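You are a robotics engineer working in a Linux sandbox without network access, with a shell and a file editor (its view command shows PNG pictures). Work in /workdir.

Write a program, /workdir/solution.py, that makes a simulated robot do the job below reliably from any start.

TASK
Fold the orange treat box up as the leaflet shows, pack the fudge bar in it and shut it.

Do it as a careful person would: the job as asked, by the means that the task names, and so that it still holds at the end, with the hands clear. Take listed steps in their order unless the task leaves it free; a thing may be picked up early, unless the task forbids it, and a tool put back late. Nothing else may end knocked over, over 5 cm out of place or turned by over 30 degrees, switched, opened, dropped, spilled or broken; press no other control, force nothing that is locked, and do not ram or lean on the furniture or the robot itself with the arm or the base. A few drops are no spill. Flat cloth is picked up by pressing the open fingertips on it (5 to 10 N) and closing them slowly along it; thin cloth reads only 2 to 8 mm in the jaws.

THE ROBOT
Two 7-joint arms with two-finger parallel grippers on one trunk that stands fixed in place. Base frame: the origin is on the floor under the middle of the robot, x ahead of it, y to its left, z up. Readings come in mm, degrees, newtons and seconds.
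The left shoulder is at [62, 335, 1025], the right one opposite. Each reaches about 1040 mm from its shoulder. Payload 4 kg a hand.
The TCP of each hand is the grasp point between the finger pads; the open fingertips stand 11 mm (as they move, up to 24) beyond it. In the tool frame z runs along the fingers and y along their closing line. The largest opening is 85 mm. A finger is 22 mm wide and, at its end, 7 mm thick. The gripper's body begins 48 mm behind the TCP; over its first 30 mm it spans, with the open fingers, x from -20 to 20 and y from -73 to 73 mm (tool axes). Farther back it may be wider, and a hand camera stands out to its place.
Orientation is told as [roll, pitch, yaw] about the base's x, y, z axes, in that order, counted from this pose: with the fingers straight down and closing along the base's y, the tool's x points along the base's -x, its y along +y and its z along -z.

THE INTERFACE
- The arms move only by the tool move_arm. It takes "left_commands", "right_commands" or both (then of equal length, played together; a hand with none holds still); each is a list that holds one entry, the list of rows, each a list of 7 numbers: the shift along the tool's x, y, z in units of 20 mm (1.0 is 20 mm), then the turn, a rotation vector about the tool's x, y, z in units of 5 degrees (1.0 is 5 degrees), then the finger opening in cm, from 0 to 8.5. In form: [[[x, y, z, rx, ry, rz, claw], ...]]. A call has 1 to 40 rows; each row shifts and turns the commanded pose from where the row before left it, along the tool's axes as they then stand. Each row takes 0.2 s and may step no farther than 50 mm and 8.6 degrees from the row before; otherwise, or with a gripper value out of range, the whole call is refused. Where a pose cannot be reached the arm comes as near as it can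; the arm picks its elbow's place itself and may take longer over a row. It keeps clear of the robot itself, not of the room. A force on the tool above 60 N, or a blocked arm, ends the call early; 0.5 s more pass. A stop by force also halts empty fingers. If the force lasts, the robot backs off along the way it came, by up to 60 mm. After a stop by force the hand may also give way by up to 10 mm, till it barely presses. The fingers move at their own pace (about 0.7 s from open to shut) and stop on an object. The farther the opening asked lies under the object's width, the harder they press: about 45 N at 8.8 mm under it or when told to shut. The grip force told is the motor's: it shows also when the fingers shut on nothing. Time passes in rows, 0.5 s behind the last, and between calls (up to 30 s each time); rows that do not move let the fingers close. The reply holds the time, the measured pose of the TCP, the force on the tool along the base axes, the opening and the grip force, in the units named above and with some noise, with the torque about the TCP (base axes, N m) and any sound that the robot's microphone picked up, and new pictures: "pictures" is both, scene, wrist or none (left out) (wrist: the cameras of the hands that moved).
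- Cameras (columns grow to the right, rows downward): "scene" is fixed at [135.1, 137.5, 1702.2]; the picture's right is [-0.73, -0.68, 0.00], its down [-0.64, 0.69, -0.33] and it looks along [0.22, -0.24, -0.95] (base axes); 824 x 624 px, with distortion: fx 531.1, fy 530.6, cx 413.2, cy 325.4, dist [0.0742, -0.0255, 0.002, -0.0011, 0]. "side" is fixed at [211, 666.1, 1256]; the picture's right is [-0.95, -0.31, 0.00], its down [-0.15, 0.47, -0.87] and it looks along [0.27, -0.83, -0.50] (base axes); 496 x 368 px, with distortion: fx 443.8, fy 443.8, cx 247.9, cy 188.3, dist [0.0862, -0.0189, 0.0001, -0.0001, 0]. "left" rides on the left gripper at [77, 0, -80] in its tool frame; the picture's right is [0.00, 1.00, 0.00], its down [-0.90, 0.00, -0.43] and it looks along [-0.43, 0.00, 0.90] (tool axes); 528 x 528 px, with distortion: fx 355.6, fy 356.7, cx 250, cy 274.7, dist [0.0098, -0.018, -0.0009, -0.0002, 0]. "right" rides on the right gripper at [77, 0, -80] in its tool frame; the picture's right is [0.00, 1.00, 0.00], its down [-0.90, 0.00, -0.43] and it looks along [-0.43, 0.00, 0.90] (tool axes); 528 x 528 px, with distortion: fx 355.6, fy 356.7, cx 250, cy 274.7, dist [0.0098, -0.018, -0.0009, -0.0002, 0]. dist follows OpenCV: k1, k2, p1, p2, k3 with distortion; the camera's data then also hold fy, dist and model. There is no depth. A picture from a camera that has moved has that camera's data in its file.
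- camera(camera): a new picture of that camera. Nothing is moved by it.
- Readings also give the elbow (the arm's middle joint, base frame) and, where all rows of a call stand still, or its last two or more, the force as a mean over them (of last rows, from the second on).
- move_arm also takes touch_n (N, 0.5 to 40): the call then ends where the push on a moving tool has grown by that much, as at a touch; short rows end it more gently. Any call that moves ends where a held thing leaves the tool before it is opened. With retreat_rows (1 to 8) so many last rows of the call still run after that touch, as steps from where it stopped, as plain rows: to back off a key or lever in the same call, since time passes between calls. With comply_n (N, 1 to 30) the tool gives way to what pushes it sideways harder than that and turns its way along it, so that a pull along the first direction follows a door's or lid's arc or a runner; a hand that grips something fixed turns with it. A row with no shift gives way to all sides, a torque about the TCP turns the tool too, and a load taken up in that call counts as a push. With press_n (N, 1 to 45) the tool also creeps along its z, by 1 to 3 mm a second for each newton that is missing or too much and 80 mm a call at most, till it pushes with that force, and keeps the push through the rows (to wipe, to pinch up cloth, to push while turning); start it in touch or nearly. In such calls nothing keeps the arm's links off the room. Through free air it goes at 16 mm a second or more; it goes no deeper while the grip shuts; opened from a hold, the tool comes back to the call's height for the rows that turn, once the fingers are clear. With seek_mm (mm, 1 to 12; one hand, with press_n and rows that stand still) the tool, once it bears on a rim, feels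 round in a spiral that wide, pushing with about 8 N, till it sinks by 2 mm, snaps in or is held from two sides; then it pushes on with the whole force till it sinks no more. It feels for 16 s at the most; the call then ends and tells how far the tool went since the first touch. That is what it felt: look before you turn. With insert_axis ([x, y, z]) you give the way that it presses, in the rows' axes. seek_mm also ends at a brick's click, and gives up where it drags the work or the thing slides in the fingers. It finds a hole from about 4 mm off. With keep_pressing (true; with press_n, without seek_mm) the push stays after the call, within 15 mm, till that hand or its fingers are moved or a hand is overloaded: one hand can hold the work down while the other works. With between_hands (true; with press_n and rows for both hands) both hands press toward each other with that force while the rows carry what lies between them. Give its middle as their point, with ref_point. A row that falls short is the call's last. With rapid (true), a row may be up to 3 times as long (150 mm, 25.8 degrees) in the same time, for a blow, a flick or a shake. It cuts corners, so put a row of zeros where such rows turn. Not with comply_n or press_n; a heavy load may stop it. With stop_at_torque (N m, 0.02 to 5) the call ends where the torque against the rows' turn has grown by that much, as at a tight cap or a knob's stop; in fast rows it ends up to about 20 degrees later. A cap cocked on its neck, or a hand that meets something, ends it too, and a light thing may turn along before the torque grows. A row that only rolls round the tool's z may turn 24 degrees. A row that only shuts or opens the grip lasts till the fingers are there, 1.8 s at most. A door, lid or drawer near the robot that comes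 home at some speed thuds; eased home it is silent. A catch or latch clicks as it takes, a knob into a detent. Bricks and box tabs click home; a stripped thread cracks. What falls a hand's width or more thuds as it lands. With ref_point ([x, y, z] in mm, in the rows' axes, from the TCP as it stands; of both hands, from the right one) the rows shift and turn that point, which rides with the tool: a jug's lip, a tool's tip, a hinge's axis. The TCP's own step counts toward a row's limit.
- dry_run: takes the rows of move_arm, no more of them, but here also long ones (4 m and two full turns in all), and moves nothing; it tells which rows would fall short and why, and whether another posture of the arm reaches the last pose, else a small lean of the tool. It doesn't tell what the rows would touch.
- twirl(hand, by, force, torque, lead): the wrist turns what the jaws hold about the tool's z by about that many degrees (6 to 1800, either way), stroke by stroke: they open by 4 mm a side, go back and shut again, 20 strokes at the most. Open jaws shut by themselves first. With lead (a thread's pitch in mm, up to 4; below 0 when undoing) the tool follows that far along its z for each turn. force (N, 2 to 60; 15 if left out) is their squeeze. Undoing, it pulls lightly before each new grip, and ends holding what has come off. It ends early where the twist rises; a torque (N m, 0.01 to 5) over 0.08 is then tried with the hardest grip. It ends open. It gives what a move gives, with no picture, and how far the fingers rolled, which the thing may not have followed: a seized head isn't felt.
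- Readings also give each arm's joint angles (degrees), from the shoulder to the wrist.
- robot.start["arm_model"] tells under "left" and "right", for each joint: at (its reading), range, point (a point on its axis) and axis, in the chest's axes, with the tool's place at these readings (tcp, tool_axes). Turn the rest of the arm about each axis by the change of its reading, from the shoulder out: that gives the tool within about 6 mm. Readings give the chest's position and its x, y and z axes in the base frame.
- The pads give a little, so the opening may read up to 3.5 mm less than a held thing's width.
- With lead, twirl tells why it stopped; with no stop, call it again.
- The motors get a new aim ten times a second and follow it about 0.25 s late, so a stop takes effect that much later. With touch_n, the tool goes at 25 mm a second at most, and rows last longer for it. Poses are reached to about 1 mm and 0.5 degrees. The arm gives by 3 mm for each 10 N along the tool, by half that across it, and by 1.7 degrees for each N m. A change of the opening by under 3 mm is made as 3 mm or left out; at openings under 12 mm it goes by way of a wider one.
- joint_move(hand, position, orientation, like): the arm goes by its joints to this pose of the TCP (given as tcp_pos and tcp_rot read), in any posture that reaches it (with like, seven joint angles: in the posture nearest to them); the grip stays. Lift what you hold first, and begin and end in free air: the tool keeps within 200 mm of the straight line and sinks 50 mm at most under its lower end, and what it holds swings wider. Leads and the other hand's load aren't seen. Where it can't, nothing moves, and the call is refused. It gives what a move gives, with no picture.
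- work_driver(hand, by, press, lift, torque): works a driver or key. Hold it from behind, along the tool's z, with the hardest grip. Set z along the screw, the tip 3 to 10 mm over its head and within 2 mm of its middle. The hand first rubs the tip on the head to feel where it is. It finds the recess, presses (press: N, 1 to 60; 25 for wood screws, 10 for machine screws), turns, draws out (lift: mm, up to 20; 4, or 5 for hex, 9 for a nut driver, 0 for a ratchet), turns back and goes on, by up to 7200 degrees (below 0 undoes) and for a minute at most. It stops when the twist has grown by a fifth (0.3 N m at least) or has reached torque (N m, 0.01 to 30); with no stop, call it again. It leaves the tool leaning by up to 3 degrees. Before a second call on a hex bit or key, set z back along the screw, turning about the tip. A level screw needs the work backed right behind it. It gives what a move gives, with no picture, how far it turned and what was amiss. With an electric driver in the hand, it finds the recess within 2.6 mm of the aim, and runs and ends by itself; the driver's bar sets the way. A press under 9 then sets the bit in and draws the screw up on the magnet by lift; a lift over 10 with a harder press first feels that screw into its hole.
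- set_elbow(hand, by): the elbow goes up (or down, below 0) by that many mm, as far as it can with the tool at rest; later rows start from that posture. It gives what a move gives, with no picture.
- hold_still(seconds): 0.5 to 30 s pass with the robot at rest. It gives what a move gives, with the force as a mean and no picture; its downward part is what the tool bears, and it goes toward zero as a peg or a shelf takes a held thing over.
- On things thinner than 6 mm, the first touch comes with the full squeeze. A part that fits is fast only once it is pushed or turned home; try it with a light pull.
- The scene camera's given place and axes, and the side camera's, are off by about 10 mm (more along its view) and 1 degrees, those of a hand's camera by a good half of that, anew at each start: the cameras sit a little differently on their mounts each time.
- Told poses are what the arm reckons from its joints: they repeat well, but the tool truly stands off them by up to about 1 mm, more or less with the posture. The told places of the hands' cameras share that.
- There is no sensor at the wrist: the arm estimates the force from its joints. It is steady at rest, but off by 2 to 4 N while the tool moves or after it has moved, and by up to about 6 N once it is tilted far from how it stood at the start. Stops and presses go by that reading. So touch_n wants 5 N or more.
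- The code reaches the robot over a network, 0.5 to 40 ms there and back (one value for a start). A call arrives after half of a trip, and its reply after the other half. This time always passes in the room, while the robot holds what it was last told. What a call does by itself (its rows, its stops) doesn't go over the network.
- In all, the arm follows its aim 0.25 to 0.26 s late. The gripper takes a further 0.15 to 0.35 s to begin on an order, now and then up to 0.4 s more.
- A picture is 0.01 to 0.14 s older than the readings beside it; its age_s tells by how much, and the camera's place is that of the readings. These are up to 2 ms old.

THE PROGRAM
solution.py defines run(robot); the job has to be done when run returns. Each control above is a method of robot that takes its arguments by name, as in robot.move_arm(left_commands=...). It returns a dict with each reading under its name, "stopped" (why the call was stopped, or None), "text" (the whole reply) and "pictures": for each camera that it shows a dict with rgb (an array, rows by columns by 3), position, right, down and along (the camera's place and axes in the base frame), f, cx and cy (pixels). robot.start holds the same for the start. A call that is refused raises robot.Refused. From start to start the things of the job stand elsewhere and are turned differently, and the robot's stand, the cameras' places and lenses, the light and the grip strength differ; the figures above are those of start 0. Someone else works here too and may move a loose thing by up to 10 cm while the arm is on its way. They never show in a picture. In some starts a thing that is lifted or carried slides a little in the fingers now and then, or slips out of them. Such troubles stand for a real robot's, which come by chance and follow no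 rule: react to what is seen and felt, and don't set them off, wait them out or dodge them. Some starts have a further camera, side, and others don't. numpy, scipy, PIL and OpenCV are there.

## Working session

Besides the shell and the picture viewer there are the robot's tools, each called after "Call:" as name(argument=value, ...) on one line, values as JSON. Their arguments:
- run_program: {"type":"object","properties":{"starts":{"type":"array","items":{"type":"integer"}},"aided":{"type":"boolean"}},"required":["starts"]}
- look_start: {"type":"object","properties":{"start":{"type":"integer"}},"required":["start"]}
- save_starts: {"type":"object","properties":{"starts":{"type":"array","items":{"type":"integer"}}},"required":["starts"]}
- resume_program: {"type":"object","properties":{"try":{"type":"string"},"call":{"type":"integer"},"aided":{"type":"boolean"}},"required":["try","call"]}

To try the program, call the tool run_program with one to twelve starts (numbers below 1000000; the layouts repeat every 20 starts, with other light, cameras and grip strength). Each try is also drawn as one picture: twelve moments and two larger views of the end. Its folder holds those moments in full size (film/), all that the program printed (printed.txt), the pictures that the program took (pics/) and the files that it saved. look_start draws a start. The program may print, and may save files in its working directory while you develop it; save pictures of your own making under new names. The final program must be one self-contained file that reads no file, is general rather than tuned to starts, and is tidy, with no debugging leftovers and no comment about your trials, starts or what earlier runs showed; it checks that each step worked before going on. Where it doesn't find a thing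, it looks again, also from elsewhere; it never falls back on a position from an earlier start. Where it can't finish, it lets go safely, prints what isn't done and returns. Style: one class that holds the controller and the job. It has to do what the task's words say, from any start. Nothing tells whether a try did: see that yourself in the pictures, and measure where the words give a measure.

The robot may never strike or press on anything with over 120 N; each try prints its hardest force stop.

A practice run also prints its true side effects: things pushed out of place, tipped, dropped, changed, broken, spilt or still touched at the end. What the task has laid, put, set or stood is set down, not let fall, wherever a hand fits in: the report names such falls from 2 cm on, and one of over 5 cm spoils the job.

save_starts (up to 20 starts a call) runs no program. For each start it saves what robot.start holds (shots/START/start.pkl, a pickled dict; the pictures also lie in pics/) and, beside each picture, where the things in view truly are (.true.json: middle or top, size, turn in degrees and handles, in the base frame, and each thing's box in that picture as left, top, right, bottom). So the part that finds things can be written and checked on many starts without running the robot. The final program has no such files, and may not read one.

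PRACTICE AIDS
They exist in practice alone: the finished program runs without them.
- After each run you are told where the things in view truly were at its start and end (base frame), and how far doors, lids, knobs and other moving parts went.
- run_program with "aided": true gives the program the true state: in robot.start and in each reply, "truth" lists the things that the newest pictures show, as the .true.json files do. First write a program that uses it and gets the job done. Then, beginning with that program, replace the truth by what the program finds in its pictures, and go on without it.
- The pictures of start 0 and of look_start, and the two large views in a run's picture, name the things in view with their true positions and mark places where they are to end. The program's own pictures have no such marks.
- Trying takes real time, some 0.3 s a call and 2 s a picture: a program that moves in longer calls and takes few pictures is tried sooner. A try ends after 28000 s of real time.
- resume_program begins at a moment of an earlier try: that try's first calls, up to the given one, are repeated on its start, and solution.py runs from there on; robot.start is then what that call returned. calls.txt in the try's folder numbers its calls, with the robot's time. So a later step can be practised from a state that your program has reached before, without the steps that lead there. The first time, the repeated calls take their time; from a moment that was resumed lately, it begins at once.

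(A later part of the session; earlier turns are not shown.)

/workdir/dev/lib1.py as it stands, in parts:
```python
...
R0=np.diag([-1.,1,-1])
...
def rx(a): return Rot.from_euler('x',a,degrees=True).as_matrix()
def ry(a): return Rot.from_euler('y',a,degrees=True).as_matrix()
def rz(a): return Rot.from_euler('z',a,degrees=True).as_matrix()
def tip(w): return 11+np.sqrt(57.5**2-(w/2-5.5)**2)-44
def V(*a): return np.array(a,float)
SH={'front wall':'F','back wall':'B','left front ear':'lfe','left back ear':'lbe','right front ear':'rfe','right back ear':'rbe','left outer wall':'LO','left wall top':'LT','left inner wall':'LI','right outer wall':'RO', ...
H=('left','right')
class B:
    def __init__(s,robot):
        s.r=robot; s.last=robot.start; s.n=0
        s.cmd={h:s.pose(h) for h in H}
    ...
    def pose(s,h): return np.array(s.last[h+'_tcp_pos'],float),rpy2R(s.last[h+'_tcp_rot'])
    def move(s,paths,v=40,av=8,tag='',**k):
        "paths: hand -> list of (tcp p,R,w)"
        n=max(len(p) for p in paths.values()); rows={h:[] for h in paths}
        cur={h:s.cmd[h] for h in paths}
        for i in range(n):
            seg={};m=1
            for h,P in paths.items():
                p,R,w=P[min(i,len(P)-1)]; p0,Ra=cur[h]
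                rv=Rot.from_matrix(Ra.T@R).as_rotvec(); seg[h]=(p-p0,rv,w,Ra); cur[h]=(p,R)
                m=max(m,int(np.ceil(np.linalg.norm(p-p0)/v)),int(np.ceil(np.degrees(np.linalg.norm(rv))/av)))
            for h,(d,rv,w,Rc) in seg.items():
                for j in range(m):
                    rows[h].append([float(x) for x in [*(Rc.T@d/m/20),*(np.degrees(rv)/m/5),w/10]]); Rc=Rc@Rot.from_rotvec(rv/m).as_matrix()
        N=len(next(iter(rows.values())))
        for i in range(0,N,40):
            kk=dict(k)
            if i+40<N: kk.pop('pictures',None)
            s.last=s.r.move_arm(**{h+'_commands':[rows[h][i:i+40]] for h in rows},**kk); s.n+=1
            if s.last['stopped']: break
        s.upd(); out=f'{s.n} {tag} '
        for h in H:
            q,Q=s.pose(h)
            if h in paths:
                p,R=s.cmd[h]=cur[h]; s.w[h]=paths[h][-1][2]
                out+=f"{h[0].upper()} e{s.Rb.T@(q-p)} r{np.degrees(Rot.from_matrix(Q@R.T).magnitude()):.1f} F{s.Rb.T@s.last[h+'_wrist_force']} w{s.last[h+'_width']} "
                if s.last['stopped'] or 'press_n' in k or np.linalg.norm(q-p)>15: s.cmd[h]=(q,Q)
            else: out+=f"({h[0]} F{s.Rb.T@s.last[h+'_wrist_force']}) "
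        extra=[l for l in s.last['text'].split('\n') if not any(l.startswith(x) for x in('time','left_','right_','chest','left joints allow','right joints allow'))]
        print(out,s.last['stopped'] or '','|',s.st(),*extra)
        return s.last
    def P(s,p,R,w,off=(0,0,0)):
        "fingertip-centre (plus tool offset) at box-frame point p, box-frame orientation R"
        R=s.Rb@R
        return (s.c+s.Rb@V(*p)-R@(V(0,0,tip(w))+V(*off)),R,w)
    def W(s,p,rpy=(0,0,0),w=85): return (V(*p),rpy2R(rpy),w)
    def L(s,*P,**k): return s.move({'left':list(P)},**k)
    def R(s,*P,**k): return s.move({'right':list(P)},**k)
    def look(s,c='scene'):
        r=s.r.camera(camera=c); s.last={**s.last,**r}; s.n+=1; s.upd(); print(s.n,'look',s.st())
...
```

Call:
run_program(starts=[13], aided=true)

```text
start 13: the program ran to its end; ended at 62 s after 39 calls; force stops 0; side effects: treat box is still touched; picture: runs/004_start13/film.png
truly, at the start (base frame, mm): orange treat box middle [379.0, -68.0, 741.0], turned -106.0 degrees; fudge bar middle [404.0, 180.0, 751.0], turned 131.0 degrees; orange treat box inside top [383.0, -69.0, 743.0], turned -106.0 degrees; orange treat box right lid wing middle [502.0, -201.0, 741.0], turned to 0.0 degrees (shut 90.0, open 0.0); orange treat box lid middle [526.0, -110.0, 741.0], turned to -0.0 degrees (shut 90.0, open 0.0); orange treat box right back ear middle [423.0, -192.0, 741.0], turned to 0.0 degrees (shut 90.0, open 0.0); orange treat box tuck flap middle [595.0, -129.0, 741.0], turned to -0.0 degrees (shut 90.0, open 0.0); orange treat box back wall middle [454.0, -89.0, 741.0], turned to -0.0 degrees (shut 90.0, open 0.0); orange treat box right outer wall middle [349.0, -177.0, 741.0],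 turned to -0.0 degrees (shut 90.0, open 0.0); orange treat box left lid wing middle [553.0, -19.0, 741.0], turned to 0.0 degrees (shut 90.0, open 0.0); orange treat box right wall top middle [341.0, -203.0, 741.0], turned to 0.0 degrees (shut 90.0, open 0.0); orange treat box right inner wall middle [334.0, -230.0, 741.0], turned to 0.0 degrees (shut 90.0, open 0.0); orange treat box left back ear middle [482.0, 15.0, 741.0], turned to 0.0 degrees (shut 90.0, open 0.0); box leaflet middle [805.0, -103.0, 873.0], turned -94.0 degrees; orange treat box left inner wall middle [425.0, 94.0, 741.0], turned to 0.0 degrees (shut 90.0, open 0.0); orange treat box right front ear middle [277.0, -151.0, 741.0], turned to -0.0 degrees (shut 90.0, open 0.0)
truly, at the end (base frame, mm): orange treat box middle [399.0, -72.0, 741.0], turned -117.0 degrees; fudge bar middle [404.0, 180.0, 751.0], turned 131.0 degrees; orange treat box inside top [403.0, -74.0, 743.0], turned -117.0 degrees; orange treat box right outer wall middle [348.0, -173.0, 742.0], turned to 0.0 degrees (shut 90.0, open 0.0); orange treat box right back ear middle [418.0, -202.0, 742.0], turned to 0.0 degrees (shut 90.0, open 0.0); orange treat box front wall middle [331.0, -37.0, 742.0], turned to 0.0 degrees (shut 90.0, open 0.0); orange treat box right wall top middle [335.0, -198.0, 742.0], turned to -0.0 degrees (shut 90.0, open 0.0); orange treat box left front ear middle [381.0, 58.0, 742.0], turned to 0.0 degrees (shut 90.0, open 0.0); orange treat box back wall middle [468.0, -107.0, 741.0], turned to 0.0 degrees (shut 90.0, open 0.0); orange treat box right inner wall middle [323.0, -222.0, 742.0], turned to -0.0 degrees (shut 90.0, open 0.0); orange treat box right front ear middle [283.0, -134.0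, 742.0], turned to 0.0 degrees (shut 90.0, open 0.0); orange treat box left outer wall middle [451.0, 28.0, 742.0], turned to 0.0 degrees (shut 90.0, open 0.0); orange treat box left wall top middle [463.0, 53.0, 742.0], turned to -0.0 degrees (shut 90.0, open 0.0); orange treat box right lid wing middle [493.0, -226.0, 742.0], turned to 0.0 degrees (shut 90.0, open 0.0); orange treat box lid middle [535.0, -142.0, 741.0], turned to -0.0 degrees (shut 90.0, open 0.0); orange treat box left inner wall middle [476.0, 78.0, 742.0], turned to -0.0 degrees (shut 90.0, open 0.0)
truly, parts that move: orange treat box right lid wing turns from 90 (shut) to 0 (open) degrees: 0 at the start, 0 to 0 on the way, 0 at the end; orange treat box lid turns from 90 (shut) to 0 (open) degrees: -0 at the start, -0 to -0 on the way, -0 at the end; orange treat box right back ear turns from 90 (shut) to 0 (open) degrees: 0 at the start, 0 to 0 on the way, 0 at the end; orange treat box tuck flap turns from 90 (shut) to 0 (open) degrees: -0 at the start, -0 to -0 on the way, -0 at the end; orange treat box back wall turns from 90 (shut) to 0 (open) degrees: -0 at the start, -0 to -0 on the way, 0 at the end; orange treat box right outer wall turns from 90 (shut) to 0 (open) degrees: -0 at the start, -0 to -0 on the way, 0 at the end; orange treat box left lid wing turns from 90 (shut) to 0 (open) degrees: 0 at the start, 0 to 0 on the way, 0 at the end; orange treat box right wall top turns from 90 (shut) to 0 (open) degrees: 0 at the start, 0 to 0 on the way, -0 at the end
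7.7])   | box [393.0, -70.0, 741.0] -113.0 t0 
== back pen 8
22  L e[-0.3  1.   0.6] r0.1 F[ 2.9  2.7 -0.9] w0.0 (r F[-1.1  2.  17.8])   | box [393.0, -70.0, 741.0] -113.0 t0 
23  L e[0.4 0.8 0.3] r0.1 F[ 2.9 -0.2 -0.5] w0.0 (r F[-1.1  2.  17.7])   | box [393.0, -70.0, 741.0] -113.0 t0 
24 push L e[-1.5 -2.2  0.1] r0.6 F[-0.9 -5.9 -0.9] w0.0 (r F[-0.2  3.1 17.5])   | box [396.0, -71.0, 741.0] -115.0 t0 
25 up L e[0.  0.4 0.4] r0.3 F[1.6 1.4 0.7] w0.0 (r F[-0.7  3.8 17.5])   | box [399.0, -72.0, 741.0] -117.0 t0 
26 rel L e[-0.1  0.7  0.8] r0.1 F[ 3.   1.3 -0.2] w0.0 (r F[-0.4  3.7 18. ])   | box [399.0, -72.0, 741.0] -117.0 t0 
27 flat L e[ -0.3 -19.3   0.4] r0.2 F[ 1.5  2.1 -1.2] w0.0 (r F[-1.   3.7 17.3])   | box [399.0, -72.0, 741.0] -117.0 t0  left hand out of reach, approached as far as the arm can: row 4 (row 4: joint 6, 7 at its end (1 is at the shoulder); short by 5.0 mm and 0.0 degrees)
== back pen 5 tilt5
28  L e[-0.3  0.3 -0.1] r0.4 F[ 1.7 -0.6 -0.3] w0.0 (r F[-0.6  3.8 17.5])   | box [399.0, -72.0, 741.0] -117.0 t0 
29  L e[-0.7  0.4 -0. ] r0.3 F[ 0.4 -0.3  0.9] w0.0 (r F[-0.6  3.6 17.5])   | box [399.0, -72.0, 741.0] -117.0 t0 
30 push L e[-0.1 -0.1  1.9] r0.2 F[ 2.4 -2.4  4.1] w0.0 (r F[-0.7  3.8 17.4])   | box [399.0, -72.0, 741.0] -117.0 t0 
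31 up L e[-0.4  1.  -0.2] r0.3 F[ 2.1  1.8 -1.2] w0.0 (r F[-0.7  3.7 17.7])   | box [399.0, -72.0, 741.0] -117.0 t0 
32 rel L e[ 0.2 -0.3 -0. ] r0.4 F[ 1.9  1.5 -1.2] w0.0 (r F[-0.6  3.8 17.6])   | box [399.0, -72.0, 741.0] -117.0 t0 
33 flat L e[ 0.3 -1.5  0.7] r0.4 F[0.1 0.9 0.3] w0.0 (r F[-0.8  3.5 17.4])   | box [399.0, -72.0, 741.0] -117.0 t0 
== pad pen 5
34  L e[-0.3 -1.   0.2] r0.3 F[ 2.6  1.5 -1. ] w50.0 (r F[-0.8  3.5 17.5])   | box [399.0, -72.0, 741.0] -117.0 t0 
35  L e[-0.1 -0.5 -0.1] r0.2 F[ 2.7  1.  -0.5] w50.0 (r F[-0.7  3.4 17.6])   | box [399.0, -72.0, 741.0] -117.0 t0 
36 push L e[-2.3 -5.6  0. ] r1.1 F[ 2.3 -2.1  4. ] w50.5 (r F[-1.   3.5 17.3])   | box [399.0, -72.0, 741.0] -117.0 t0 
37 up L e[-4.  -6.3 -2.8] r1.6 F[ 3.3  2.  -0.1] w50.0 (r F[-0.8  3.4 17.3])   | box [399.0, -72.0, 741.0] -117.0 t0 
38 rel L e[-3.2 -6.5 -3.2] r1.7 F[ 0.8  0.3 -0.1] w50.0 (r F[-0.8  3.4 17.5])   | box [399.0, -72.0, 741.0] -117.0 t0 
39 flat L e[ -3.6 -21.   -2.9] r1.6 F[0.5 1.3 0.2] w50.0 (r F[-0.8  3.3 17.5])   | box [399.0, -72.0, 741.0] -117.0 t0  left hand out of reach, approached as far as the arm can: row 5 (row 5: joint 7 at its end (1 is at the shoulder); short by 14.0 mm and 0.0 degrees)
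```

```bash
cd /workdir; cat $(ls -d runs/* | tail -1)/printed.txt | grep -E '==|push|up|rel|flat' | cut -c1-200
```

```text
== narrow pen 5
6 push L e[-1.3 -3.8  0.2] r0.5 F[-0.2 -7.6  1.5] w0.0 (r F[-0.6 -2.2 18.6])   | box [381.0, -68.0, 741.0] -106.0 t0 
7 up L e[-0.2  0.3 -0.5] r0.2 F[ 2.1  0.3 -0.9] w0.0 (r F[-0.8 -1.3 18.5])   | box [383.0, -68.0, 741.0] -107.0 t0 F=1
8 rel L e[-0.3 -0.3  0.4] r0.2 F[ 0.9 -0.1 -0.8] w0.0 (r F[-0.5 -1.3 18.3])   | box [383.0, -68.0, 741.0] -107.0 t0 F=1
9 flat L e[ 0.2 -0.2  0.1] r0.3 F[ 3.1  0.6 -0.6] w0.0 (r F[-0.8 -1.3 18.5])   | box [383.0, -68.0, 741.0] -107.0 t0 F=1
== narrow pen 8
12 push L e[-0.8 -3.4  0.2] r0.6 F[-0.3 -5.8  0.1] w0.0 (r F[-0.1  0.4 18.7])   | box [386.0, -69.0, 741.0] -109.0 t0 
13 up L e[-0.1  0.2 -0.2] r0.3 F[ 1.6 -0.   0. ] w0.0 (r F[-1.1  1.4 17.8])   | box [390.0, -69.0, 741.0] -111.0 t0 F=1
14 rel L e[-0.3  0.5 -0.3] r0.1 F[ 1.9  1.8 -1.3] w0.0 (r F[-1.   1.5 17.9])   | box [390.0, -69.0, 741.0] -111.0 t0 F=1
15 flat L e[-0.4  0.4  0.1] r0.3 F[ 1.8  0.4 -0.3] w0.0 (r F[-0.9  1.4 18. ])   | box [390.0, -69.0, 741.0] -111.0 t0 F=1
== back pen 5
18 push L e[-1.3 -1.3 -0.2] r0.4 F[-1.2 -3.8 -0.3] w0.0 (r F[-0.8  1.7 17.6])   | box [391.0, -70.0, 741.0] -112.0 t0 
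19 up L e[-0.2  0.7  0.3] r0.2 F[ 2.2  0.5 -1.1] w0.0 (r F[-1.1  2.  17.6])   | box [393.0, -70.0, 741.0] -113.0 t0 
20 rel L e[-0.3  0.3  0.3] r0.1 F[ 1.6  2.  -0.8] w0.0 (r F[-1.2  2.  17.9])   | box [393.0, -70.0, 741.0] -113.0 t0 
21 flat L e[0.3 0.8 0.2] r0.1 F[ 2.1  0.9 -0.1] w0.0 (r F[-1.2  2.  17.7])   | box [393.0, -70.0, 741.0] -113.0 t0 
== back pen 8
24 push L e[-1.5 -2.2  0.1] r0.6 F[-0.9 -5.9 -0.9] w0.0 (r F[-0.2  3.1 17.5])   | box [396.0, -71.0, 741.0] -115.0 t0 
25 up L e[0.  0.4 0.4] r0.3 F[1.6 1.4 0.7] w0.0 (r F[-0.7  3.8 17.5])   | box [399.0, -72.0, 741.0] -117.0 t0 
26 rel L e[-0.1  0.7  0.8] r0.1 F[ 3.   1.3 -0.2] w0.0 (r F[-0.4  3.7 18. ])   | box [399.0, -72.0, 741.0] -117.0 t0 
27 flat L e[ -0.3 -19.3   0.4] r0.2 F[ 1.5  2.1 -1.2] w0.0 (r F[-1.   3.7 17.3])   | box [399.0, -72.0, 741.0] -117.0 t0  left hand out of reach, approached as far as the arm can: row 4 (row 4: joint 
== back pen 5 tilt5
30 push L e[-0.1 -0.1  1.9] r0.2 F[ 2.4 -2.4  4.1] w0.0 (r F[-0.7  3.8 17.4])   | box [399.0, -72.0, 741.0] -117.0 t0 
31 up L e[-0.4  1.  -0.2] r0.3 F[ 2.1  1.8 -1.2] w0.0 (r F[-0.7  3.7 17.7])   | box [399.0, -72.0, 741.0] -117.0 t0 
32 rel L e[ 0.2 -0.3 -0. ] r0.4 F[ 1.9  1.5 -1.2] w0.0 (r F[-0.6  3.8 17.6])   | box [399.0, -72.0, 741.0] -117.0 t0 
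33 flat L e[ 0.3 -1.5  0.7] r0.4 F[0.1 0.9 0.3] w0.0 (r F[-0.8  3.5 17.4])   | box [399.0, -72.0, 741.0] -117.0 t0 
== pad pen 5
36 push L e[-2.3 -5.6  0. ] r1.1 F[ 2.3 -2.1  4. ] w50.5 (r F[-1.   3.5 17.3])   | box [399.0, -72.0, 741.0] -117.0 t0 
37 up L e[-4.  -6.3 -2.8] r1.6 F[ 3.3  2.  -0.1] w50.0 (r F[-0.8  3.4 17.3])   | box [399.0, -72.0, 741.0] -117.0 t0 
38 rel L e[-3.2 -6.5 -3.2] r1.7 F[ 0.8  0.3 -0.1] w50.0 (r F[-0.8  3.4 17.5])   | box [399.0, -72.0, 741.0] -117.0 t0 
39 flat L e[ -3.6 -21.   -2.9] r1.6 F[0.5 1.3 0.2] w50.0 (r F[-0.8  3.3 17.5])   | box [399.0, -72.0, 741.0] -117.0 t0  left hand out of reach, approached as far as the arm can: row 5 (row 5: joint 7 
```

```bash
cd /workdir; python3 - <<'E'
s=open('dev/lib1.py').read()
s=s.replace("H=('left','right')","""H=('left','right')
_log=open('log.txt','w')
def print(*a): _log.write(' '.join(str(x) for x in a)+'\\n'); _log.flush()""")
open('dev/lib1.py','w').write(s)
E
cat dev/lib1.py > solution.py; cat >> solution.py <<'E'
def run(robot):
    b=B(robot); b.Rb=np.eye(3); b.upd=lambda:None; b.c=V(0,0,740)
    b.L(b.W((450,300,1000)))
    p=(560,-320)
    import builtins
    def probe(name,R,w,low):
        b.R(b.P((*p,40),R,w),b.P((*p,40),R,w),b.P((*p,low+6),R,w),v=20)
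        out=[]
        for dz in (-2,-4,-7):
            T=b.P((*p,low+dz),R,w); b.R(T,T,T,T,v=2)
            q,Q=b.pose('right'); z=(q+Q@V(0,0,tip(w)))[2]-740
            out.append((round(z,1),b.last['right_wrist_force'][2],b.last['right_width']))
        print('##',name,'w',w,'expected',round(low,1),[tuple(map(float,o)) for o in out])
        b.R(b.P((*p,40),R,w))
    for w in (0,40,85):
        probe('flat',R0,w,0)
    for a in (10,25,45):
        probe(f'rx{a}',rx(a)@R0,0,7*np.sin(np.radians(a)))
    for a in (10,25,45):
        probe(f'ry{a}',ry(-a)@R0,0,11*np.sin(np.radians(a)))
    for a in (10,25):
        probe(f'rx{a}',rx(a)@R0,40,27*np.sin(np.radians(a)))
    # friction of the fingertips on the table
    for R,w,n in((R0,0,'flat'),(R0,60,'flat open'),(ry(-30)@R0,0,'ry30'),(rx(30)@R0,0,'rx30')):
        b.R(b.P((*p,40),R,w),b.P((*p,40),R,w),b.P((*p,10),R,w),b.P((*p,-6 if 'flat' in n else -3),R,w),v=5)
        z=-6 if 'flat' in n else -3
        for d in((25,0),(0,0),(0,25),(0,0)):
            b.R(b.P((p[0]+d[0],p[1]+d[1],z),R,w),v=3,tag='## drag '+n)
        b.R(b.P((*p,40),R,w))
E
```

```text
(no output)
```

Call:
run_program(starts=[13], aided=true)

```text
start 13: the program ran to its end; ended at 143 s after 80 calls; force stops 0; side effects: none; picture: runs/005_start13/film.png
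truly, at the start (base frame, mm): orange treat box middle [379.0, -68.0, 741.0], turned -106.0 degrees; fudge bar middle [404.0, 180.0, 751.0], turned 131.0 degrees; orange treat box inside top [383.0, -69.0, 743.0], turned -106.0 degrees; orange treat box right lid wing middle [502.0, -201.0, 741.0], turned to 0.0 degrees (shut 90.0, open 0.0); orange treat box lid middle [526.0, -110.0, 741.0], turned to -0.0 degrees (shut 90.0, open 0.0); orange treat box right back ear middle [423.0, -192.0, 741.0], turned to 0.0 degrees (shut 90.0, open 0.0); orange treat box tuck flap middle [595.0, -129.0, 741.0], turned to -0.0 degrees (shut 90.0, open 0.0); orange treat box back wall middle [454.0, -89.0, 741.0], turned to -0.0 degrees (shut 90.0, open 0.0); orange treat box right outer wall middle [349.0, -177.0, 741.0], turned to -0.0 degrees (shut 90.0, open 0.0); orange treat box left lid wing middle [553.0, -19.0, 741.0], turned to 0.0 degrees (shut 90.0, open 0.0); orange treat box right wall top middle [341.0, -203.0, 741.0], turned to 0.0 degrees (shut 90.0, open 0.0); orange treat box right inner wall middle [334.0, -230.0, 741.0], turned to 0.0 degrees (shut 90.0, open 0.0); orange treat box left back ear middle [482.0, 15.0, 741.0], turned to 0.0 degrees (shut 90.0, open 0.0); box leaflet middle [805.0, -103.0, 873.0], turned -94.0 degrees; orange treat box left inner wall middle [425.0, 94.0, 741.0], turned to 0.0 degrees (shut 90.0, open 0.0); orange treat box right front ear middle [277.0, -151.0, 741.0], turned to -0.0 degrees (shut 90.0, open 0.0)
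truly, at the end (base frame, mm): orange treat box middle [379.0, -68.0, 741.0], turned -106.0 degrees; fudge bar middle [404.0, 180.0, 751.0], turned 131.0 degrees; orange treat box inside top [383.0, -69.0, 743.0], turned -106.0 degrees; orange treat box right lid wing middle [502.0, -201.0, 741.0], turned to 0.0 degrees (shut 90.0, open 0.0); orange treat box right back ear middle [423.0, -192.0, 741.0], turned to 0.0 degrees (shut 90.0, open 0.0); orange treat box tuck flap middle [595.0, -129.0, 741.0], turned to -0.0 degrees (shut 90.0, open 0.0); orange treat box lid middle [526.0, -110.0, 741.0], turned to -0.0 degrees (shut 90.0, open 0.0); orange treat box right inner wall middle [334.0, -230.0, 741.0], turned to 0.0 degrees (shut 90.0, open 0.0); orange treat box right wall top middle [341.0, -203.0, 741.0], turned to 0.0 degrees (shut 90.0, open 0.0); orange treat box right outer wall middle [349.0, -177.0, 741.0], turned to -0.0 degrees (shut 90.0, open 0.0); orange treat box back wall middle [454.0, -89.0, 741.0], turned to -0.0 degrees (shut 90.0, open 0.0); orange treat box left lid wing middle [553.0, -19.0, 741.0], turned to 0.0 degrees (shut 90.0, open 0.0); box leaflet middle [805.0, -103.0, 873.0], turned -94.0 degrees; orange treat box left inner wall middle [425.0, 94.0, 741.0], turned to 0.0 degrees (shut 90.0, open 0.0); orange treat box right front ear middle [277.0, -151.0, 741.0], turned to -0.0 degrees (shut 90.0, open 0.0); orange treat box left wall top middle [418.0, 68.0, 741.0], turned to 0.0 degrees (shut 90.0, open 0.0)
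truly, parts that move: orange treat box right lid wing turns from 90 (shut) to 0 (open) degrees: 0 at the start, 0 to 0 on the way, 0 at the end; orange treat box lid turns from 90 (shut) to 0 (open) degrees: -0 at the start, -0 to -0 on the way, -0 at the end; orange treat box right back ear turns from 90 (shut) to 0 (open) degrees: 0 at the start, 0 to 0 on the way, 0 at the end; orange treat box tuck flap turns from 90 (shut) to 0 (open) degrees: -0 at the start, -0 to -0 on the way, -0 at the end; orange treat box back wall turns from 90 (shut) to 0 (open) degrees: -0 at the start, -0 to -0 on the way, -0 at the end; orange treat box right outer wall turns from 90 (shut) to 0 (open) degrees: -0 at the start, -0 to -0 on the way, -0 at the end; orange treat box left lid wing turns from 90 (shut) to 0 (open) degrees: 0 at the start, 0 to 0 on the way, 0 at the end; orange treat box right wall top turns from 90 (shut) to 0 (open) degrees: 0 at the start, 0 to 0 on the way, 0 at the end
```

```bash
cd /workdir; d=$(ls -d runs/* | tail -1); ls $d; cat $d/log.txt | grep -E '##' | sed 's/(l F[^)]*)//; s/|.*//' | cut -c1-200
```

```text
calls.txt
film
film.png
log.txt
pics
printed.txt
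solution.py
## flat w 0 expected 0 [(-0.2, 5.3, 0.0), (-0.2, 9.4, 0.0), (-0.2, 15.2, 0.0)]
## flat w 40 expected 0 [(-0.1, 6.2, 40.0), (-0.1, 10.0, 40.0), (-0.2, 15.8, 40.5)]
## flat w 85 expected 0 [(-0.2, 5.6, 85.2), (-0.2, 9.5, 85.5), (-0.3, 15.3, 85.5)]
## rx10 w 0 expected 1.2 [(0.4, 6.1, 0.0), (0.4, 11.1, 0.0), (0.3, 17.0, 0.0)]
## rx25 w 0 expected 3.0 [(1.6, 4.6, 0.0), (1.5, 9.1, 0.0), (1.5, 14.9, 0.0)]
## rx45 w 0 expected 4.9 [(3.3, 3.8, 0.0), (3.3, 8.2, 0.0), (3.3, 13.7, 0.0)]
## ry10 w 0 expected 1.9 [(1.6, 7.2, 0.0), (1.5, 10.2, 0.0), (1.5, 16.2, 0.0)]
## ry25 w 0 expected 4.6 [(4.4, 4.7, 0.0), (4.4, 8.7, 0.0), (4.4, 15.2, 0.0)]
## ry45 w 0 expected 7.8 [(7.8, 3.6, 0.0), (7.7, 7.5, 0.0), (7.8, 13.6, 0.0)]
## rx10 w 40 expected 4.7 [(4.1, 7.0, 40.0), (3.6, 9.8, 40.5), (2.6, 14.2, 40.8)]
## rx25 w 40 expected 11.4 [(10.0, 4.8, 40.0), (9.3, 7.0, 40.5), (7.1, 7.5, 40.8)]
58 ## drag flat  R e[-1.4  2.4  5.8] r0.2 F[-6.5  0.1 15.9] w0.0   
59 ## drag flat  R e[5.4 2.4 5.7] r0.5 F[ 7.8 -0.4 11.2] w0.0   
60 ## drag flat  R e[ 3.  -2.6  5.7] r0.7 F[ 1.  -7.7 13.5] w0.0   
61 ## drag flat  R e[2.3 7.8 5.5] r0.5 F[ 0.7  8.7 11.6] w0.0   
64 ## drag flat open  R e[-0.5  2.5  5.5] r0.3 F[-6.9  0.2 14.4] w58.8   
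65 ## drag flat open  R e[5.2 2.5 5.9] r0.6 F[6.4 0.6 8.7] w58.5   
66 ## drag flat open  R e[3.1 1.6 6.3] r0.3 F[ 1.3  0.6 13.6] w58.5   
67 ## drag flat open  R e[ 2.2 15.1  6.7] r1.1 F[1.5 1.1 4.2] w57.5  stopped in row 8 (right hand): the held thing left the tool; the commanded pose is now the measured one 
70 ## drag ry30  R e[-3.6  0.5  8.2] r0.5 F[-12.2   2.8  19.1] w0.0   
71 ## drag ry30  R e[ 7.6 -0.8  8.1] r1.6 F[ 9.   4.2 13.1] w0.0   
72 ## drag ry30  R e[ 3.7 -7.8  8.3] r1.5 F[ 0.5 -5.7 15.8] w0.0   
73 ## drag ry30  R e[2.4 7.8 8.2] r1.4 F[ 0.3 13.7 16.1] w0.0   
76 ## drag rx30  R e[-1.4 -0.8  4.7] r0.2 F[-7.6 -0.8 14. ] w0.0   
77 ## drag rx30  R e[ 5.4 -1.3  4.9] r0.6 F[4.8 1.  9.2] w0.0   
78 ## drag rx30  R e[ 2.6 -6.5  4.8] r0.5 F[-1.  -7.6 13.7] w0.0   
79 ## drag rx30  R e[1.2 4.5 4.5] r0.8 F[-1.9  8.2 12.7] w0.0   
```

```bash
cd /workdir; d=$(ls -d runs/* | tail -1); cat $d/log.txt | grep -v '##' | sed 's/(l F[^)]*)//; s/|.*t0//' | cut -c1-160 | sed -n '27,62p'
```

```text
27   R e[ 0.6  1.1 -1.2] r0.4 F[-0.4  0.8  2.1] w0.0    
28   R e[1.  0.9 0.3] r0.2 F[-1.   1.4  3.8] w0.0    
29   R e[1.  0.8 2.2] r0.3 F[-2.2  1.3  8.2] w0.0    
30   R e[1.  0.8 5.2] r0.4 F[-3.5  1.  13.7] w0.0    
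31   R e[ 0.7  1.2 -0.6] r0.2 F[-1.5  1.   0. ] w0.0    
32   R e[ 0.3  1.7 -1. ] r0.1 F[1.4 0.3 1.6] w0.0    
33   R e[0.7 2.  1.7] r0.1 F[-0.8  0.   7.2] w0.0    
34   R e[0.7 2.  3.6] r0.1 F[-1.6 -0.1 10.2] w0.0    
35   R e[0.7 2.  6.6] r0.2 F[-3.3 -0.5 16.2] w0.0    
36   R e[ 1.   0.9 -0.9] r0.1 F[0.6 1.8 0.2] w0.0    
37   R e[ 1.   1.4 -0.9] r0.3 F[-0.4  2.7 -0.9] w0.0    
38   R e[0.9 1.8 1.7] r0.3 F[-1.3  2.1  4.7] w0.0    
39   R e[0.8 1.8 3.7] r0.3 F[-2.3  2.   8.7] w0.0    
40   R e[0.8 1.8 6.7] r0.4 F[-5.   2.2 15.2] w0.0    
41   R e[ 1.3  1.7 -0.9] r0.2 F[ 0.9  2.2 -0.2] w0.0    
42   R e[ 0.7  1.3 -0.6] r0.1 F[-0.7  3.7 -1.1] w0.0    
43   R e[1.1 1.1 2. ] r0.1 F[-1.4  3.2  3.6] w0.0    
44   R e[1.  1.1 3.9] r0.2 F[-2.5  2.8  7.5] w0.0    
45   R e[0.9 1.1 6.9] r0.5 F[-3.9  2.2 13.6] w0.0    
46   R e[ 0.3  1.7 -1.2] r0.2 F[ 1.   4.7 -1.2] w0.0    
47   R e[ 0.8  1.7 -0.2] r0.2 F[ 0.9 -0.5  2.5] w40.0    
48   R e[1.1 1.2 1.4] r0.1 F[-0.2  0.5  7. ] w40.0    
49   R e[1.1 0.2 2.9] r0.3 F[-1.3 -0.9  9.8] w40.5    
50   R e[ 1.2 -1.4  4.9] r0.7 F[-2.8 -3.7 14.2] w40.8    
51   R e[ 1.3  1.7 -0.5] r0.1 F[-0.4  1.  -0.8] w40.0    
52   R e[ 0.8  1.7 -0.9] r0.3 F[-0.3  1.7  0.3] w40.0    
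53   R e[0.5 0.9 0.7] r0.3 F[-1.2  1.4  4.8] w40.0    
54   R e[0.8 0.2 2. ] r0.4 F[-2.4 -0.2  7. ] w40.5    
55   R e[ 1.9 -0.5  2.8] r0.5 F[-1.6 -2.1  7.5] w40.8    
56   R e[1.3 1.5 0.1] r0.3 F[-0.3 -1.1  0.3] w40.0    
57   R e[0.9 1.3 5.7] r0.2 F[-1.9 -0.5 15.8] w0.0    
62   R e[ 1.1  1.9 -0.1] r0.2 F[ 0.3 -0.8  0.1] w0.0    
63   R e[0.5 1.9 5.7] r0.2 F[-3.   0.6 14.7] w60.8    
68   R e[ 0.2 -1.1 -1. ] r0.2 F[ 1.1 -1.8  2.5] w60.8    
69   R e[ 0.3 -1.4  8.1] r0.7 F[-5.8  1.9 18.1] w0.0    
74   R e[ 0.5 -0.8 -1.4] r0.3 F[ 0.1  2.8 -1.2] w0.0    
```

```bash
cd /workdir; python3 - <<'E'
s=open('dev/lib1.py').read()
s=s.replace("""or np.linalg.norm(q-p)>15: s.cmd[h]=(q,Q)""","""or np.linalg.norm(q-p)>15 or sync: s.cmd[h]=(q,Q)""").replace("tag='',**k","tag='',sync=False,**k")
s=s.replace("""            else: out+=f"({h[0]} F{s.Rb.T@s.last[h+'_wrist_force']}) \"""","""            elif np.linalg.norm(s.last[h+'_wrist_force'])>6: out+=f"({h[0]} F{s.Rb.T@s.last[h+'_wrist_force']}) \"""")
open('dev/lib1.py','w').write(s)
E
cat > dev/lg.sh <<'E'
#!/bin/bash
d=$(ls -d /workdir/runs/* | sort -V | tail -${2:-1} | head -1); echo $d; grep -E "${1:-.}" $d/log.txt | sed 's/\.0,/,/g; s/\.0\]/]/g; s/  */ /g; s/\[ /[/g' | cut -c1-${3:-220}
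E
chmod +x dev/lg.sh
cat dev/lib1.py > solution.py; cat >> solution.py <<'E'
def run(robot):
    b=B(robot)
    Rr=ry(15)@rz(-90)@D
    b.move({'left':[b.P((-210,0,100),D,40)],'right':[b.P((30,0,100),Rr,70)]},tag='pre',sync=True)
    b.R(b.P((30,0,14),Rr,70),tag='above',sync=True)
    b.R(b.P((30,0,-4),Rr,70),v=4,tag='hold')
    def lift(name,tilt,z0,pen,v=3,w=40):
        print('==',name)
        R=ry(-tilt)@D; o=(0,w/2,0)
        b.L(b.P((-210,0,40),R,w,o),b.P((-205,0,10),R,w,o),sync=True)
        b.L(b.P((-200,0,z0),R,w,o),v=5,tag='down')
        x=-192+pen
        b.L(b.P((x,0,z0),R,w,o),v=3,tag='push')
        b.L(b.P((x,0,z0+4),R,w,o),v=v,tag='up',pictures='wrist')
        b.L(b.P((x,0,z0+10),R,w,o),v=v,tag='up',pictures='wrist')
        b.L(b.P((x+3,0,z0+20),R,w,o),v=v,tag='up',pictures='wrist')
        b.L(b.P((-205,0,z0+20),R,w,o),tag='rel',pictures='wrist')
        b.L(b.P((-205,0,50),R,w,o),b.P((-170,0,50),R,w,o),b.P((-170,0,1),R,w,o),b.P((-170,0,40),R,w,o),v=15,pictures='wrist',tag='flat')
    lift('t15 pen3',15,0.5,3)
    lift('t15 pen6',15,0.5,6)
    lift('t8 pen6',8,0,6)
    lift('t25 pen6',25,1,6)
E
```

```text
(no output)
```

Call:
run_program(starts=[13], aided=true)

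```text
start 13: the program ran to its end; ended at 49 s after 35 calls; force stops 0; side effects: treat box is still touched; picture: runs/006_start13/film.png
truly, at the start (base frame, mm): orange treat box middle [379.0, -68.0, 741.0], turned -106.0 degrees; fudge bar middle [404.0, 180.0, 751.0], turned 131.0 degrees; orange treat box inside top [383.0, -69.0, 743.0], turned -106.0 degrees; orange treat box right lid wing middle [502.0, -201.0, 741.0], turned to 0.0 degrees (shut 90.0, open 0.0); orange treat box lid middle [526.0, -110.0, 741.0], turned to -0.0 degrees (shut 90.0, open 0.0); orange treat box right back ear middle [423.0, -192.0, 741.0], turned to 0.0 degrees (shut 90.0, open 0.0); orange treat box tuck flap middle [595.0, -129.0, 741.0], turned to -0.0 degrees (shut 90.0, open 0.0); orange treat box back wall middle [454.0, -89.0, 741.0], turned to -0.0 degrees (shut 90.0, open 0.0); orange treat box right outer wall middle [349.0, -177.0, 741.0], turned to -0.0 degrees (shut 90.0, open 0.0); orange treat box left lid wing middle [553.0, -19.0, 741.0], turned to 0.0 degrees (shut 90.0, open 0.0); orange treat box right wall top middle [341.0, -203.0, 741.0], turned to 0.0 degrees (shut 90.0, open 0.0); orange treat box right inner wall middle [334.0, -230.0, 741.0], turned to 0.0 degrees (shut 90.0, open 0.0); orange treat box left back ear middle [482.0, 15.0, 741.0], turned to 0.0 degrees (shut 90.0, open 0.0); box leaflet middle [805.0, -103.0, 873.0], turned -94.0 degrees; orange treat box left inner wall middle [425.0, 94.0, 741.0], turned to 0.0 degrees (shut 90.0, open 0.0); orange treat box right front ear middle [277.0, -151.0, 741.0], turned to -0.0 degrees (shut 90.0, open 0.0)
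truly, at the end (base frame, mm): orange treat box middle [380.0, -68.0, 741.0], turned -106.0 degrees; fudge bar middle [395.0, 182.0, 751.0], turned 130.0 degrees; orange treat box inside top [383.0, -69.0, 743.0], turned -106.0 degrees; orange treat box left inner wall middle [425.0, 94.0, 742.0], turned to 0.1 degrees (shut 90.0, open 0.0); orange treat box left wall top middle [418.0, 67.0, 742.0], turned to -0.1 degrees (shut 90.0, open 0.0); orange treat box right outer wall middle [349.0, -177.0, 742.0], turned to 0.0 degrees (shut 90.0, open 0.0); orange treat box left outer wall middle [410.0, 40.0, 742.0], turned to 0.0 degrees (shut 90.0, open 0.0); orange treat box front wall middle [306.0, -48.0, 742.0], turned to 0.0 degrees (shut 90.0, open 0.0); orange treat box back wall middle [454.0, -89.0, 741.0], turned to 0.0 degrees (shut 90.0, open 0.0); orange treat box right front ear middle [278.0, -151.0, 742.0], turned to 0.0 degrees (shut 90.0, open 0.0); orange treat box right back ear middle [423.0, -192.0, 742.0], turned to 0.0 degrees (shut 90.0, open 0.0); orange treat box right wall top middle [341.0, -204.0, 742.0], turned to -0.0 degrees (shut 90.0, open 0.0); orange treat box left back ear middle [482.0, 15.0, 742.0], turned to 0.0 degrees (shut 90.0, open 0.0); orange treat box left front ear middle [336.0, 56.0, 742.0], turned to 0.0 degrees (shut 90.0, open 0.0); orange treat box right inner wall middle [334.0, -230.0, 742.0], turned to -0.0 degrees (shut 90.0, open 0.0); orange treat box lid middle [526.0, -110.0, 741.0], turned to -0.0 degrees (shut 90.0, open 0.0)
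truly, parts that move: orange treat box right lid wing turns from 90 (shut) to 0 (open) degrees: 0 at the start, 0 to 0 on the way, 0 at the end; orange treat box lid turns from 90 (shut) to 0 (open) degrees: -0 at the start, -0 to -0 on the way, -0 at the end; orange treat box right back ear turns from 90 (shut) to 0 (open) degrees: 0 at the start, 0 to 0 on the way, 0 at the end; orange treat box tuck flap turns from 90 (shut) to 0 (open) degrees: -0 at the start, -0 to -0 on the way, -0 at the end; orange treat box back wall turns from 90 (shut) to 0 (open) degrees: -0 at the start, -0 to -0 on the way, 0 at the end; orange treat box right outer wall turns from 90 (shut) to 0 (open) degrees: -0 at the start, -0 to -0 on the way, 0 at the end; orange treat box left lid wing turns from 90 (shut) to 0 (open) degrees: 0 at the start, 0 to 0 on the way, 0 at the end; orange treat box right wall top turns from 90 (shut) to 0 (open) degrees: 0 at the start, 0 to 0 on the way, -0 at the end
```

```bash
cd /workdir; dev/lg.sh '==|hold|down|push|up|rel|flat'
```

```text
/workdir/runs/006_start13
3 hold R e[-0.3 0.2 8.5] r0.3 F[1.8 -3.3 20.5] w72.5 | box [380, -68, 741] -106.0 t0 
== t15 pen3
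5 down L e[0.8 -1.6 -0.6] r0.1 F[-4.4 -1.5 10.2] w40.8 (r F[2. -3.2 20.3]) | box [379, -68, 741] -106.0 t0 
6 push L e[-1. -1.5 0.1] r0.5 F[-5.4 -2. 13.1] w40.8 (r F[2.2 -3.2 20.3]) | box [379, -68, 741] -106.0 t0 
7 up L e[-1.1 -1.5 -3.7] r0.2 F[-4.4 -0. 4. ] w40.8 (r F[2.2 -3.2 20.4]) | box [379, -68, 741] -106.0 t0 
8 up L e[-0.8 -1.9 -5.3] r0.1 F[-5.6 2.4 -1. ] w40.8 (r F[2.2 -3.2 20.3]) | box [379, -68, 741] -106.0 t0 LO=1 LT=2 LI=2
9 up L e[-1.4 -1.8 -4.7] r0.2 F[-7.1 0.6 0.8] w40.8 (r F[2.3 -3.2 20.5]) | box [379, -68, 741] -106.0 t0 LO=1 LT=8 LI=8
10 rel L e[3.9 -3.6 -4.5] r0.6 F[1.3 -1.6 0.4] w40.0 (r F[2.2 -3.1 20.4]) | box [379, -68, 741] -106.0 t0 LT=1 LI=1
11 flat L e[3.2 -2.9 -3.8] r0.5 F[-0.1 0.3 -0.1] w40.0 (r F[2. -3.2 20.5]) | box [379, -68, 741] -106.0 t0 
== t15 pen6
13 down L e[0.3 0.5 0.3] r0.1 F[0.9 -1.3 2.3] w40.0 (r F[2.2 -3.2 20.5]) | box [379, -68, 741] -106.0 t0 
14 push L e[-3.7 0.4 0.3] r0.6 F[-3.2 0.6 3. ] w40.8 (r F[2.3 -3.2 20.3]) | box [379, -68, 741] -106.0 t0 
15 up L e[-3.5 0.4 -1. ] r0.5 F[-3.8 -0.4 0.6] w40.8 (r F[2.2 -3.2 20.4]) | box [379, -68, 741] -106.0 t0 LT=1 LI=1
16 up L e[-3.1 0.4 -1.1] r0.6 F[-3.2 -0.4 -0.2] w40.8 (r F[2.2 -3.2 20.5]) | box [379, -68, 741] -106.0 t0 LO=2 LT=4 LI=3
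17 up L e[-3.3 0.6 -0.7] r0.6 F[-6. -1.6 0.8] w40.8 (r F[2.1 -3.1 20.1]) | box [379, -68, 741] -106.0 t0 LO=3 LT=8 LI=8
18 rel L e[0.2 0.4 -0.4] r0.1 F[-0.5 -1.1 -0.5] w40.0 (r F[2.2 -3.2 20.6]) | box [379, -68, 741] -106.0 t0 
19 flat L e[0.4 0.5 -0.1] r0.2 F[0.9 -1.2 1.1] w40.0 (r F[2. -3.2 20.2]) | box [379, -68, 741] -106.0 t0 
== t8 pen6
21 down L e[-0.3 -0.4 0.2] r0.2 F[2.7 1.5 1. ] w40.0 (r F[2.1 -3.3 20.3]) | box [380, -68, 741] -106.0 t0 
22 push L e[-3.8 -1. 0.1] r0.7 F[-4.3 -1.4 -0.2] w40.8 (r F[2.3 -3.2 20.3]) | box [380, -68, 741] -106.0 t0 
23 up L e[-3.6 -0.8 -1.6] r0.7 F[-3.7 -0.1 -1.6] w40.8 (r F[2.2 -3.1 20.4]) | box [380, -68, 741] -106.0 t0 LT=1 LI=1
24 up L e[-2.9 -1.1 -1.1] r0.6 F[-4.3 -0.7 -0.7] w40.8 (r F[2.3 -3.2 20.3]) | box [380, -68, 741] -106.0 t0 LO=1 LT=4 LI=4
25 up L e[-3.2 -0.7 -0.6] r0.7 F[-6. -0.2 0.7] w40.8 (r F[2.3 -3.2 20.4]) | box [380, -68, 741] -106.0 t0 LO=2 LT=10 LI=9
26 rel L e[0.5 -0.6 -0.1] r0.1 F[1.1 -0.9 0.7] w40.0 (r F[2. -3.3 20.3]) | box [380, -68, 741] -106.0 t0 
27 flat L e[0.4 -0.4 0.7] r0.1 F[1.7 -1.1 0.6] w40.0 (r F[2.4 -3.2 20.4]) | box [380, -68, 741] -106.0 t0 
== t25 pen6
29 down L e[-0.3 0.1 0.7] r0.1 F[-0.4 -3.8 1.6] w40.0 (r F[2. -3.1 20.1]) | box [380, -68, 741] -106.0 t0 
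30 push L e[-3.1 0.2 0.7] r0.4 F[-6.3 -5.1 5.8] w40.5 (r F[2.1 -3.1 20.2]) | box [380, -68, 741] -106.0 t0 
31 up L e[-3. 0.4 -2. ] r0.4 F[-5. -4. 0.2] w40.8 (r F[2.3 -3.2 20.4]) | box [380, -68, 741] -106.0 t0 LT=1 LI=1
32 up L e[-2.5 0.1 -0.8] r0.2 F[-3.8 -2.4 0.9] w40.5 (r F[2.3 -3.2 20.5]) | box [380, -68, 741] -106.0 t0 LO=2 LT=3 LI=3
33 up L e[-3.1 0.4 -1.8] r0.3 F[-5.4 -0.7 -0.1] w40.8 (r F[2.4 -3.2 20.4]) | box [380, -68, 741] -106.0 t0 LO=3 LT=8 LI=7
34 rel L e[0.1 -0.3 -1.7] r0.2 F[0.3 -3.1 0.7] w40.0 (r F[2.1 -3.1 20.2]) | box [380, -68, 741] -106.0 t0 
35 flat L e[-0.4 -0.1 -0.8] r0.1 F[0.9 -3.6 0.3] w40.0 (r F[2.1 -3. 20.3]) | box [380, -68, 741] -106.0 t0 
```

```bash
cd /workdir; cat dev/lib1.py > solution.py; cat >> solution.py <<'E'
def run(robot):
    b=B(robot)
    Rr=ry(30)@rz(-90)@D
    b.L(b.W((400,250,1000),(0,0,90)),b.W((400,250,1000),(0,0,180)),b.W((400,250,1000),(0,0,254)))
    R=rx(10)@rz(-90)@D; w=40; o=(0,w/2*np.sign(-R[1,1]),0); X=-25
    b.move({'left':[b.P((X,-110,100),R,w,o)],'right':[b.P((45,10,100),Rr,60)]},tag='pre',sync=True)
    b.R(b.P((45,10,16),Rr,60),tag='above',sync=True)
    b.R(b.P((45,10,-2),Rr,60),v=4,tag='hold')
    b.L(b.P((X,-110,10),R,w,o),b.P((X,-110,10),R,w,o),b.P((X,-110,10),R,w,o),sync=True)
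    b.L(b.P((X,-106,0),R,w,o),v=5,tag='down')
    r=49-5
    b.L(b.P((X,-52.5-r,0),R,w,o),v=3,tag='push')
    for a in (5,10,15,20,30):
        t=np.radians(a)
        b.L(b.P((X,-52.5-r*np.cos(t),49*np.sin(t)),R,w,o),v=3,tag=f'a{a}',pictures='wrist')
    R=rz(-90)@D;w=60;o=(0,w/2*np.sign(-R[1,1]),0)
    b.L(b.P((X,-85,20),R,w,o),tag='in',pictures='wrist')
    for y in (-72,-62,-54,-45,-35,-20,-5,10):
        b.L(b.P((X,y,20),R,w,o),v=8,tag=f'y{y}',pictures='wrist')
        b.L(b.P((X,-105 if y<-50 else -85,20),R,w,o),b.P((X,-105 if y<-50 else -85,20),R,w,o),v=10,tag='rel',pictures='wrist')
    robot.hold_still(seconds=30); b.look('left')
E
```

```text
(no output)
```

Call:
run_program(starts=[13], aided=true)

```text
start 13: the program ran to its end; ended at 86 s after 31 calls; force stops 0; side effects: treat box is still touched; picture: runs/007_start13/film.png
truly, at the start (base frame, mm): orange treat box middle [379.0, -68.0, 741.0], turned -106.0 degrees; fudge bar middle [404.0, 180.0, 751.0], turned 131.0 degrees; orange treat box inside top [383.0, -69.0, 743.0], turned -106.0 degrees; orange treat box right lid wing middle [502.0, -201.0, 741.0], turned to 0.0 degrees (shut 90.0, open 0.0); orange treat box lid middle [526.0, -110.0, 741.0], turned to -0.0 degrees (shut 90.0, open 0.0); orange treat box right back ear middle [423.0, -192.0, 741.0], turned to 0.0 degrees (shut 90.0, open 0.0); orange treat box tuck flap middle [595.0, -129.0, 741.0], turned to -0.0 degrees (shut 90.0, open 0.0); orange treat box back wall middle [454.0, -89.0, 741.0], turned to -0.0 degrees (shut 90.0, open 0.0); orange treat box right outer wall middle [349.0, -177.0, 741.0], turned to -0.0 degrees (shut 90.0, open 0.0); orange treat box left lid wing middle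 [553.0, -19.0, 741.0], turned to 0.0 degrees (shut 90.0, open 0.0); orange treat box right wall top middle [341.0, -203.0, 741.0], turned to 0.0 degrees (shut 90.0, open 0.0); orange treat box right inner wall middle [334.0, -230.0, 741.0], turned to 0.0 degrees (shut 90.0, open 0.0); orange treat box left back ear middle [482.0, 15.0, 741.0], turned to 0.0 degrees (shut 90.0, open 0.0); box leaflet middle [805.0, -103.0, 873.0], turned -94.0 degrees; orange treat box left inner wall middle [425.0, 94.0, 741.0], turned to 0.0 degrees (shut 90.0, open 0.0); orange treat box right front ear middle [277.0, -151.0, 741.0], turned to -0.0 degrees (shut 90.0, open 0.0)
truly, at the end (base frame, mm): orange treat box middle [381.0, -70.0, 741.0], turned -104.0 degrees; fudge bar middle [404.0, 180.0, 751.0], turned 131.0 degrees; orange treat box inside top [385.0, -71.0, 743.0], turned -104.0 degrees; orange treat box right outer wall middle [355.0, -180.0, 742.0], turned to 0.0 degrees (shut 90.0, open 0.0); orange treat box front wall middle [307.0, -52.0, 742.0], turned to 0.7 degrees (shut 90.0, open 0.0); orange treat box right back ear middle [430.0, -192.0, 742.0], turned to 0.0 degrees (shut 90.0, open 0.0); orange treat box back wall middle [456.0, -88.0, 742.0], turned to 0.0 degrees (shut 90.0, open 0.0); orange treat box right wall top middle [348.0, -207.0, 742.0], turned to -0.0 degrees (shut 90.0, open 0.0); orange treat box left outer wall middle [408.0, 40.0, 742.0], turned to 0.4 degrees (shut 90.0, open 0.0); orange treat box right front ear middle [283.0, -157.0, 742.0], turned to 0.0 degrees (shut 90.0, open 0.0); orange treat box left front ear middle [333.0, 53.0, 742.0], turned to 0.0 degrees (shut 90.0, open 0.0); orange treat box right inner wall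 middle [342.0, -233.0, 742.0], turned to -0.0 degrees (shut 90.0, open 0.0); orange treat box left wall top middle [414.0, 67.0, 742.0], turned to -0.0 degrees (shut 90.0, open 0.0); orange treat box left back ear middle [480.0, 17.0, 742.0], turned to 0.0 degrees (shut 90.0, open 0.0); orange treat box right lid wing middle [509.0, -198.0, 742.0], turned to 0.0 degrees (shut 90.0, open 0.0); orange treat box left inner wall middle [421.0, 94.0, 742.0], turned to -0.0 degrees (shut 90.0, open 0.0)
truly, parts that move: orange treat box right lid wing turns from 90 (shut) to 0 (open) degrees: 0 at the start, 0 to 0 on the way, 0 at the end; orange treat box lid turns from 90 (shut) to 0 (open) degrees: -0 at the start, -0 to -0 on the way, -0 at the end; orange treat box right back ear turns from 90 (shut) to 0 (open) degrees: 0 at the start, 0 to 0 on the way, 0 at the end; orange treat box tuck flap turns from 90 (shut) to 0 (open) degrees: -0 at the start, -0 to -0 on the way, -0 at the end; orange treat box back wall turns from 90 (shut) to 0 (open) degrees: -0 at the start, -0 to -0 on the way, 0 at the end; orange treat box right outer wall turns from 90 (shut) to 0 (open) degrees: -0 at the start, -0 to -0 on the way, 0 at the end; orange treat box left lid wing turns from 90 (shut) to 0 (open) degrees: 0 at the start, 0 to 0 on the way, 0 at the end; orange treat box right wall top turns from 90 (shut) to 0 (open) degrees: 0 at the start, 0 to 0 on the way, -0 at the end
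```

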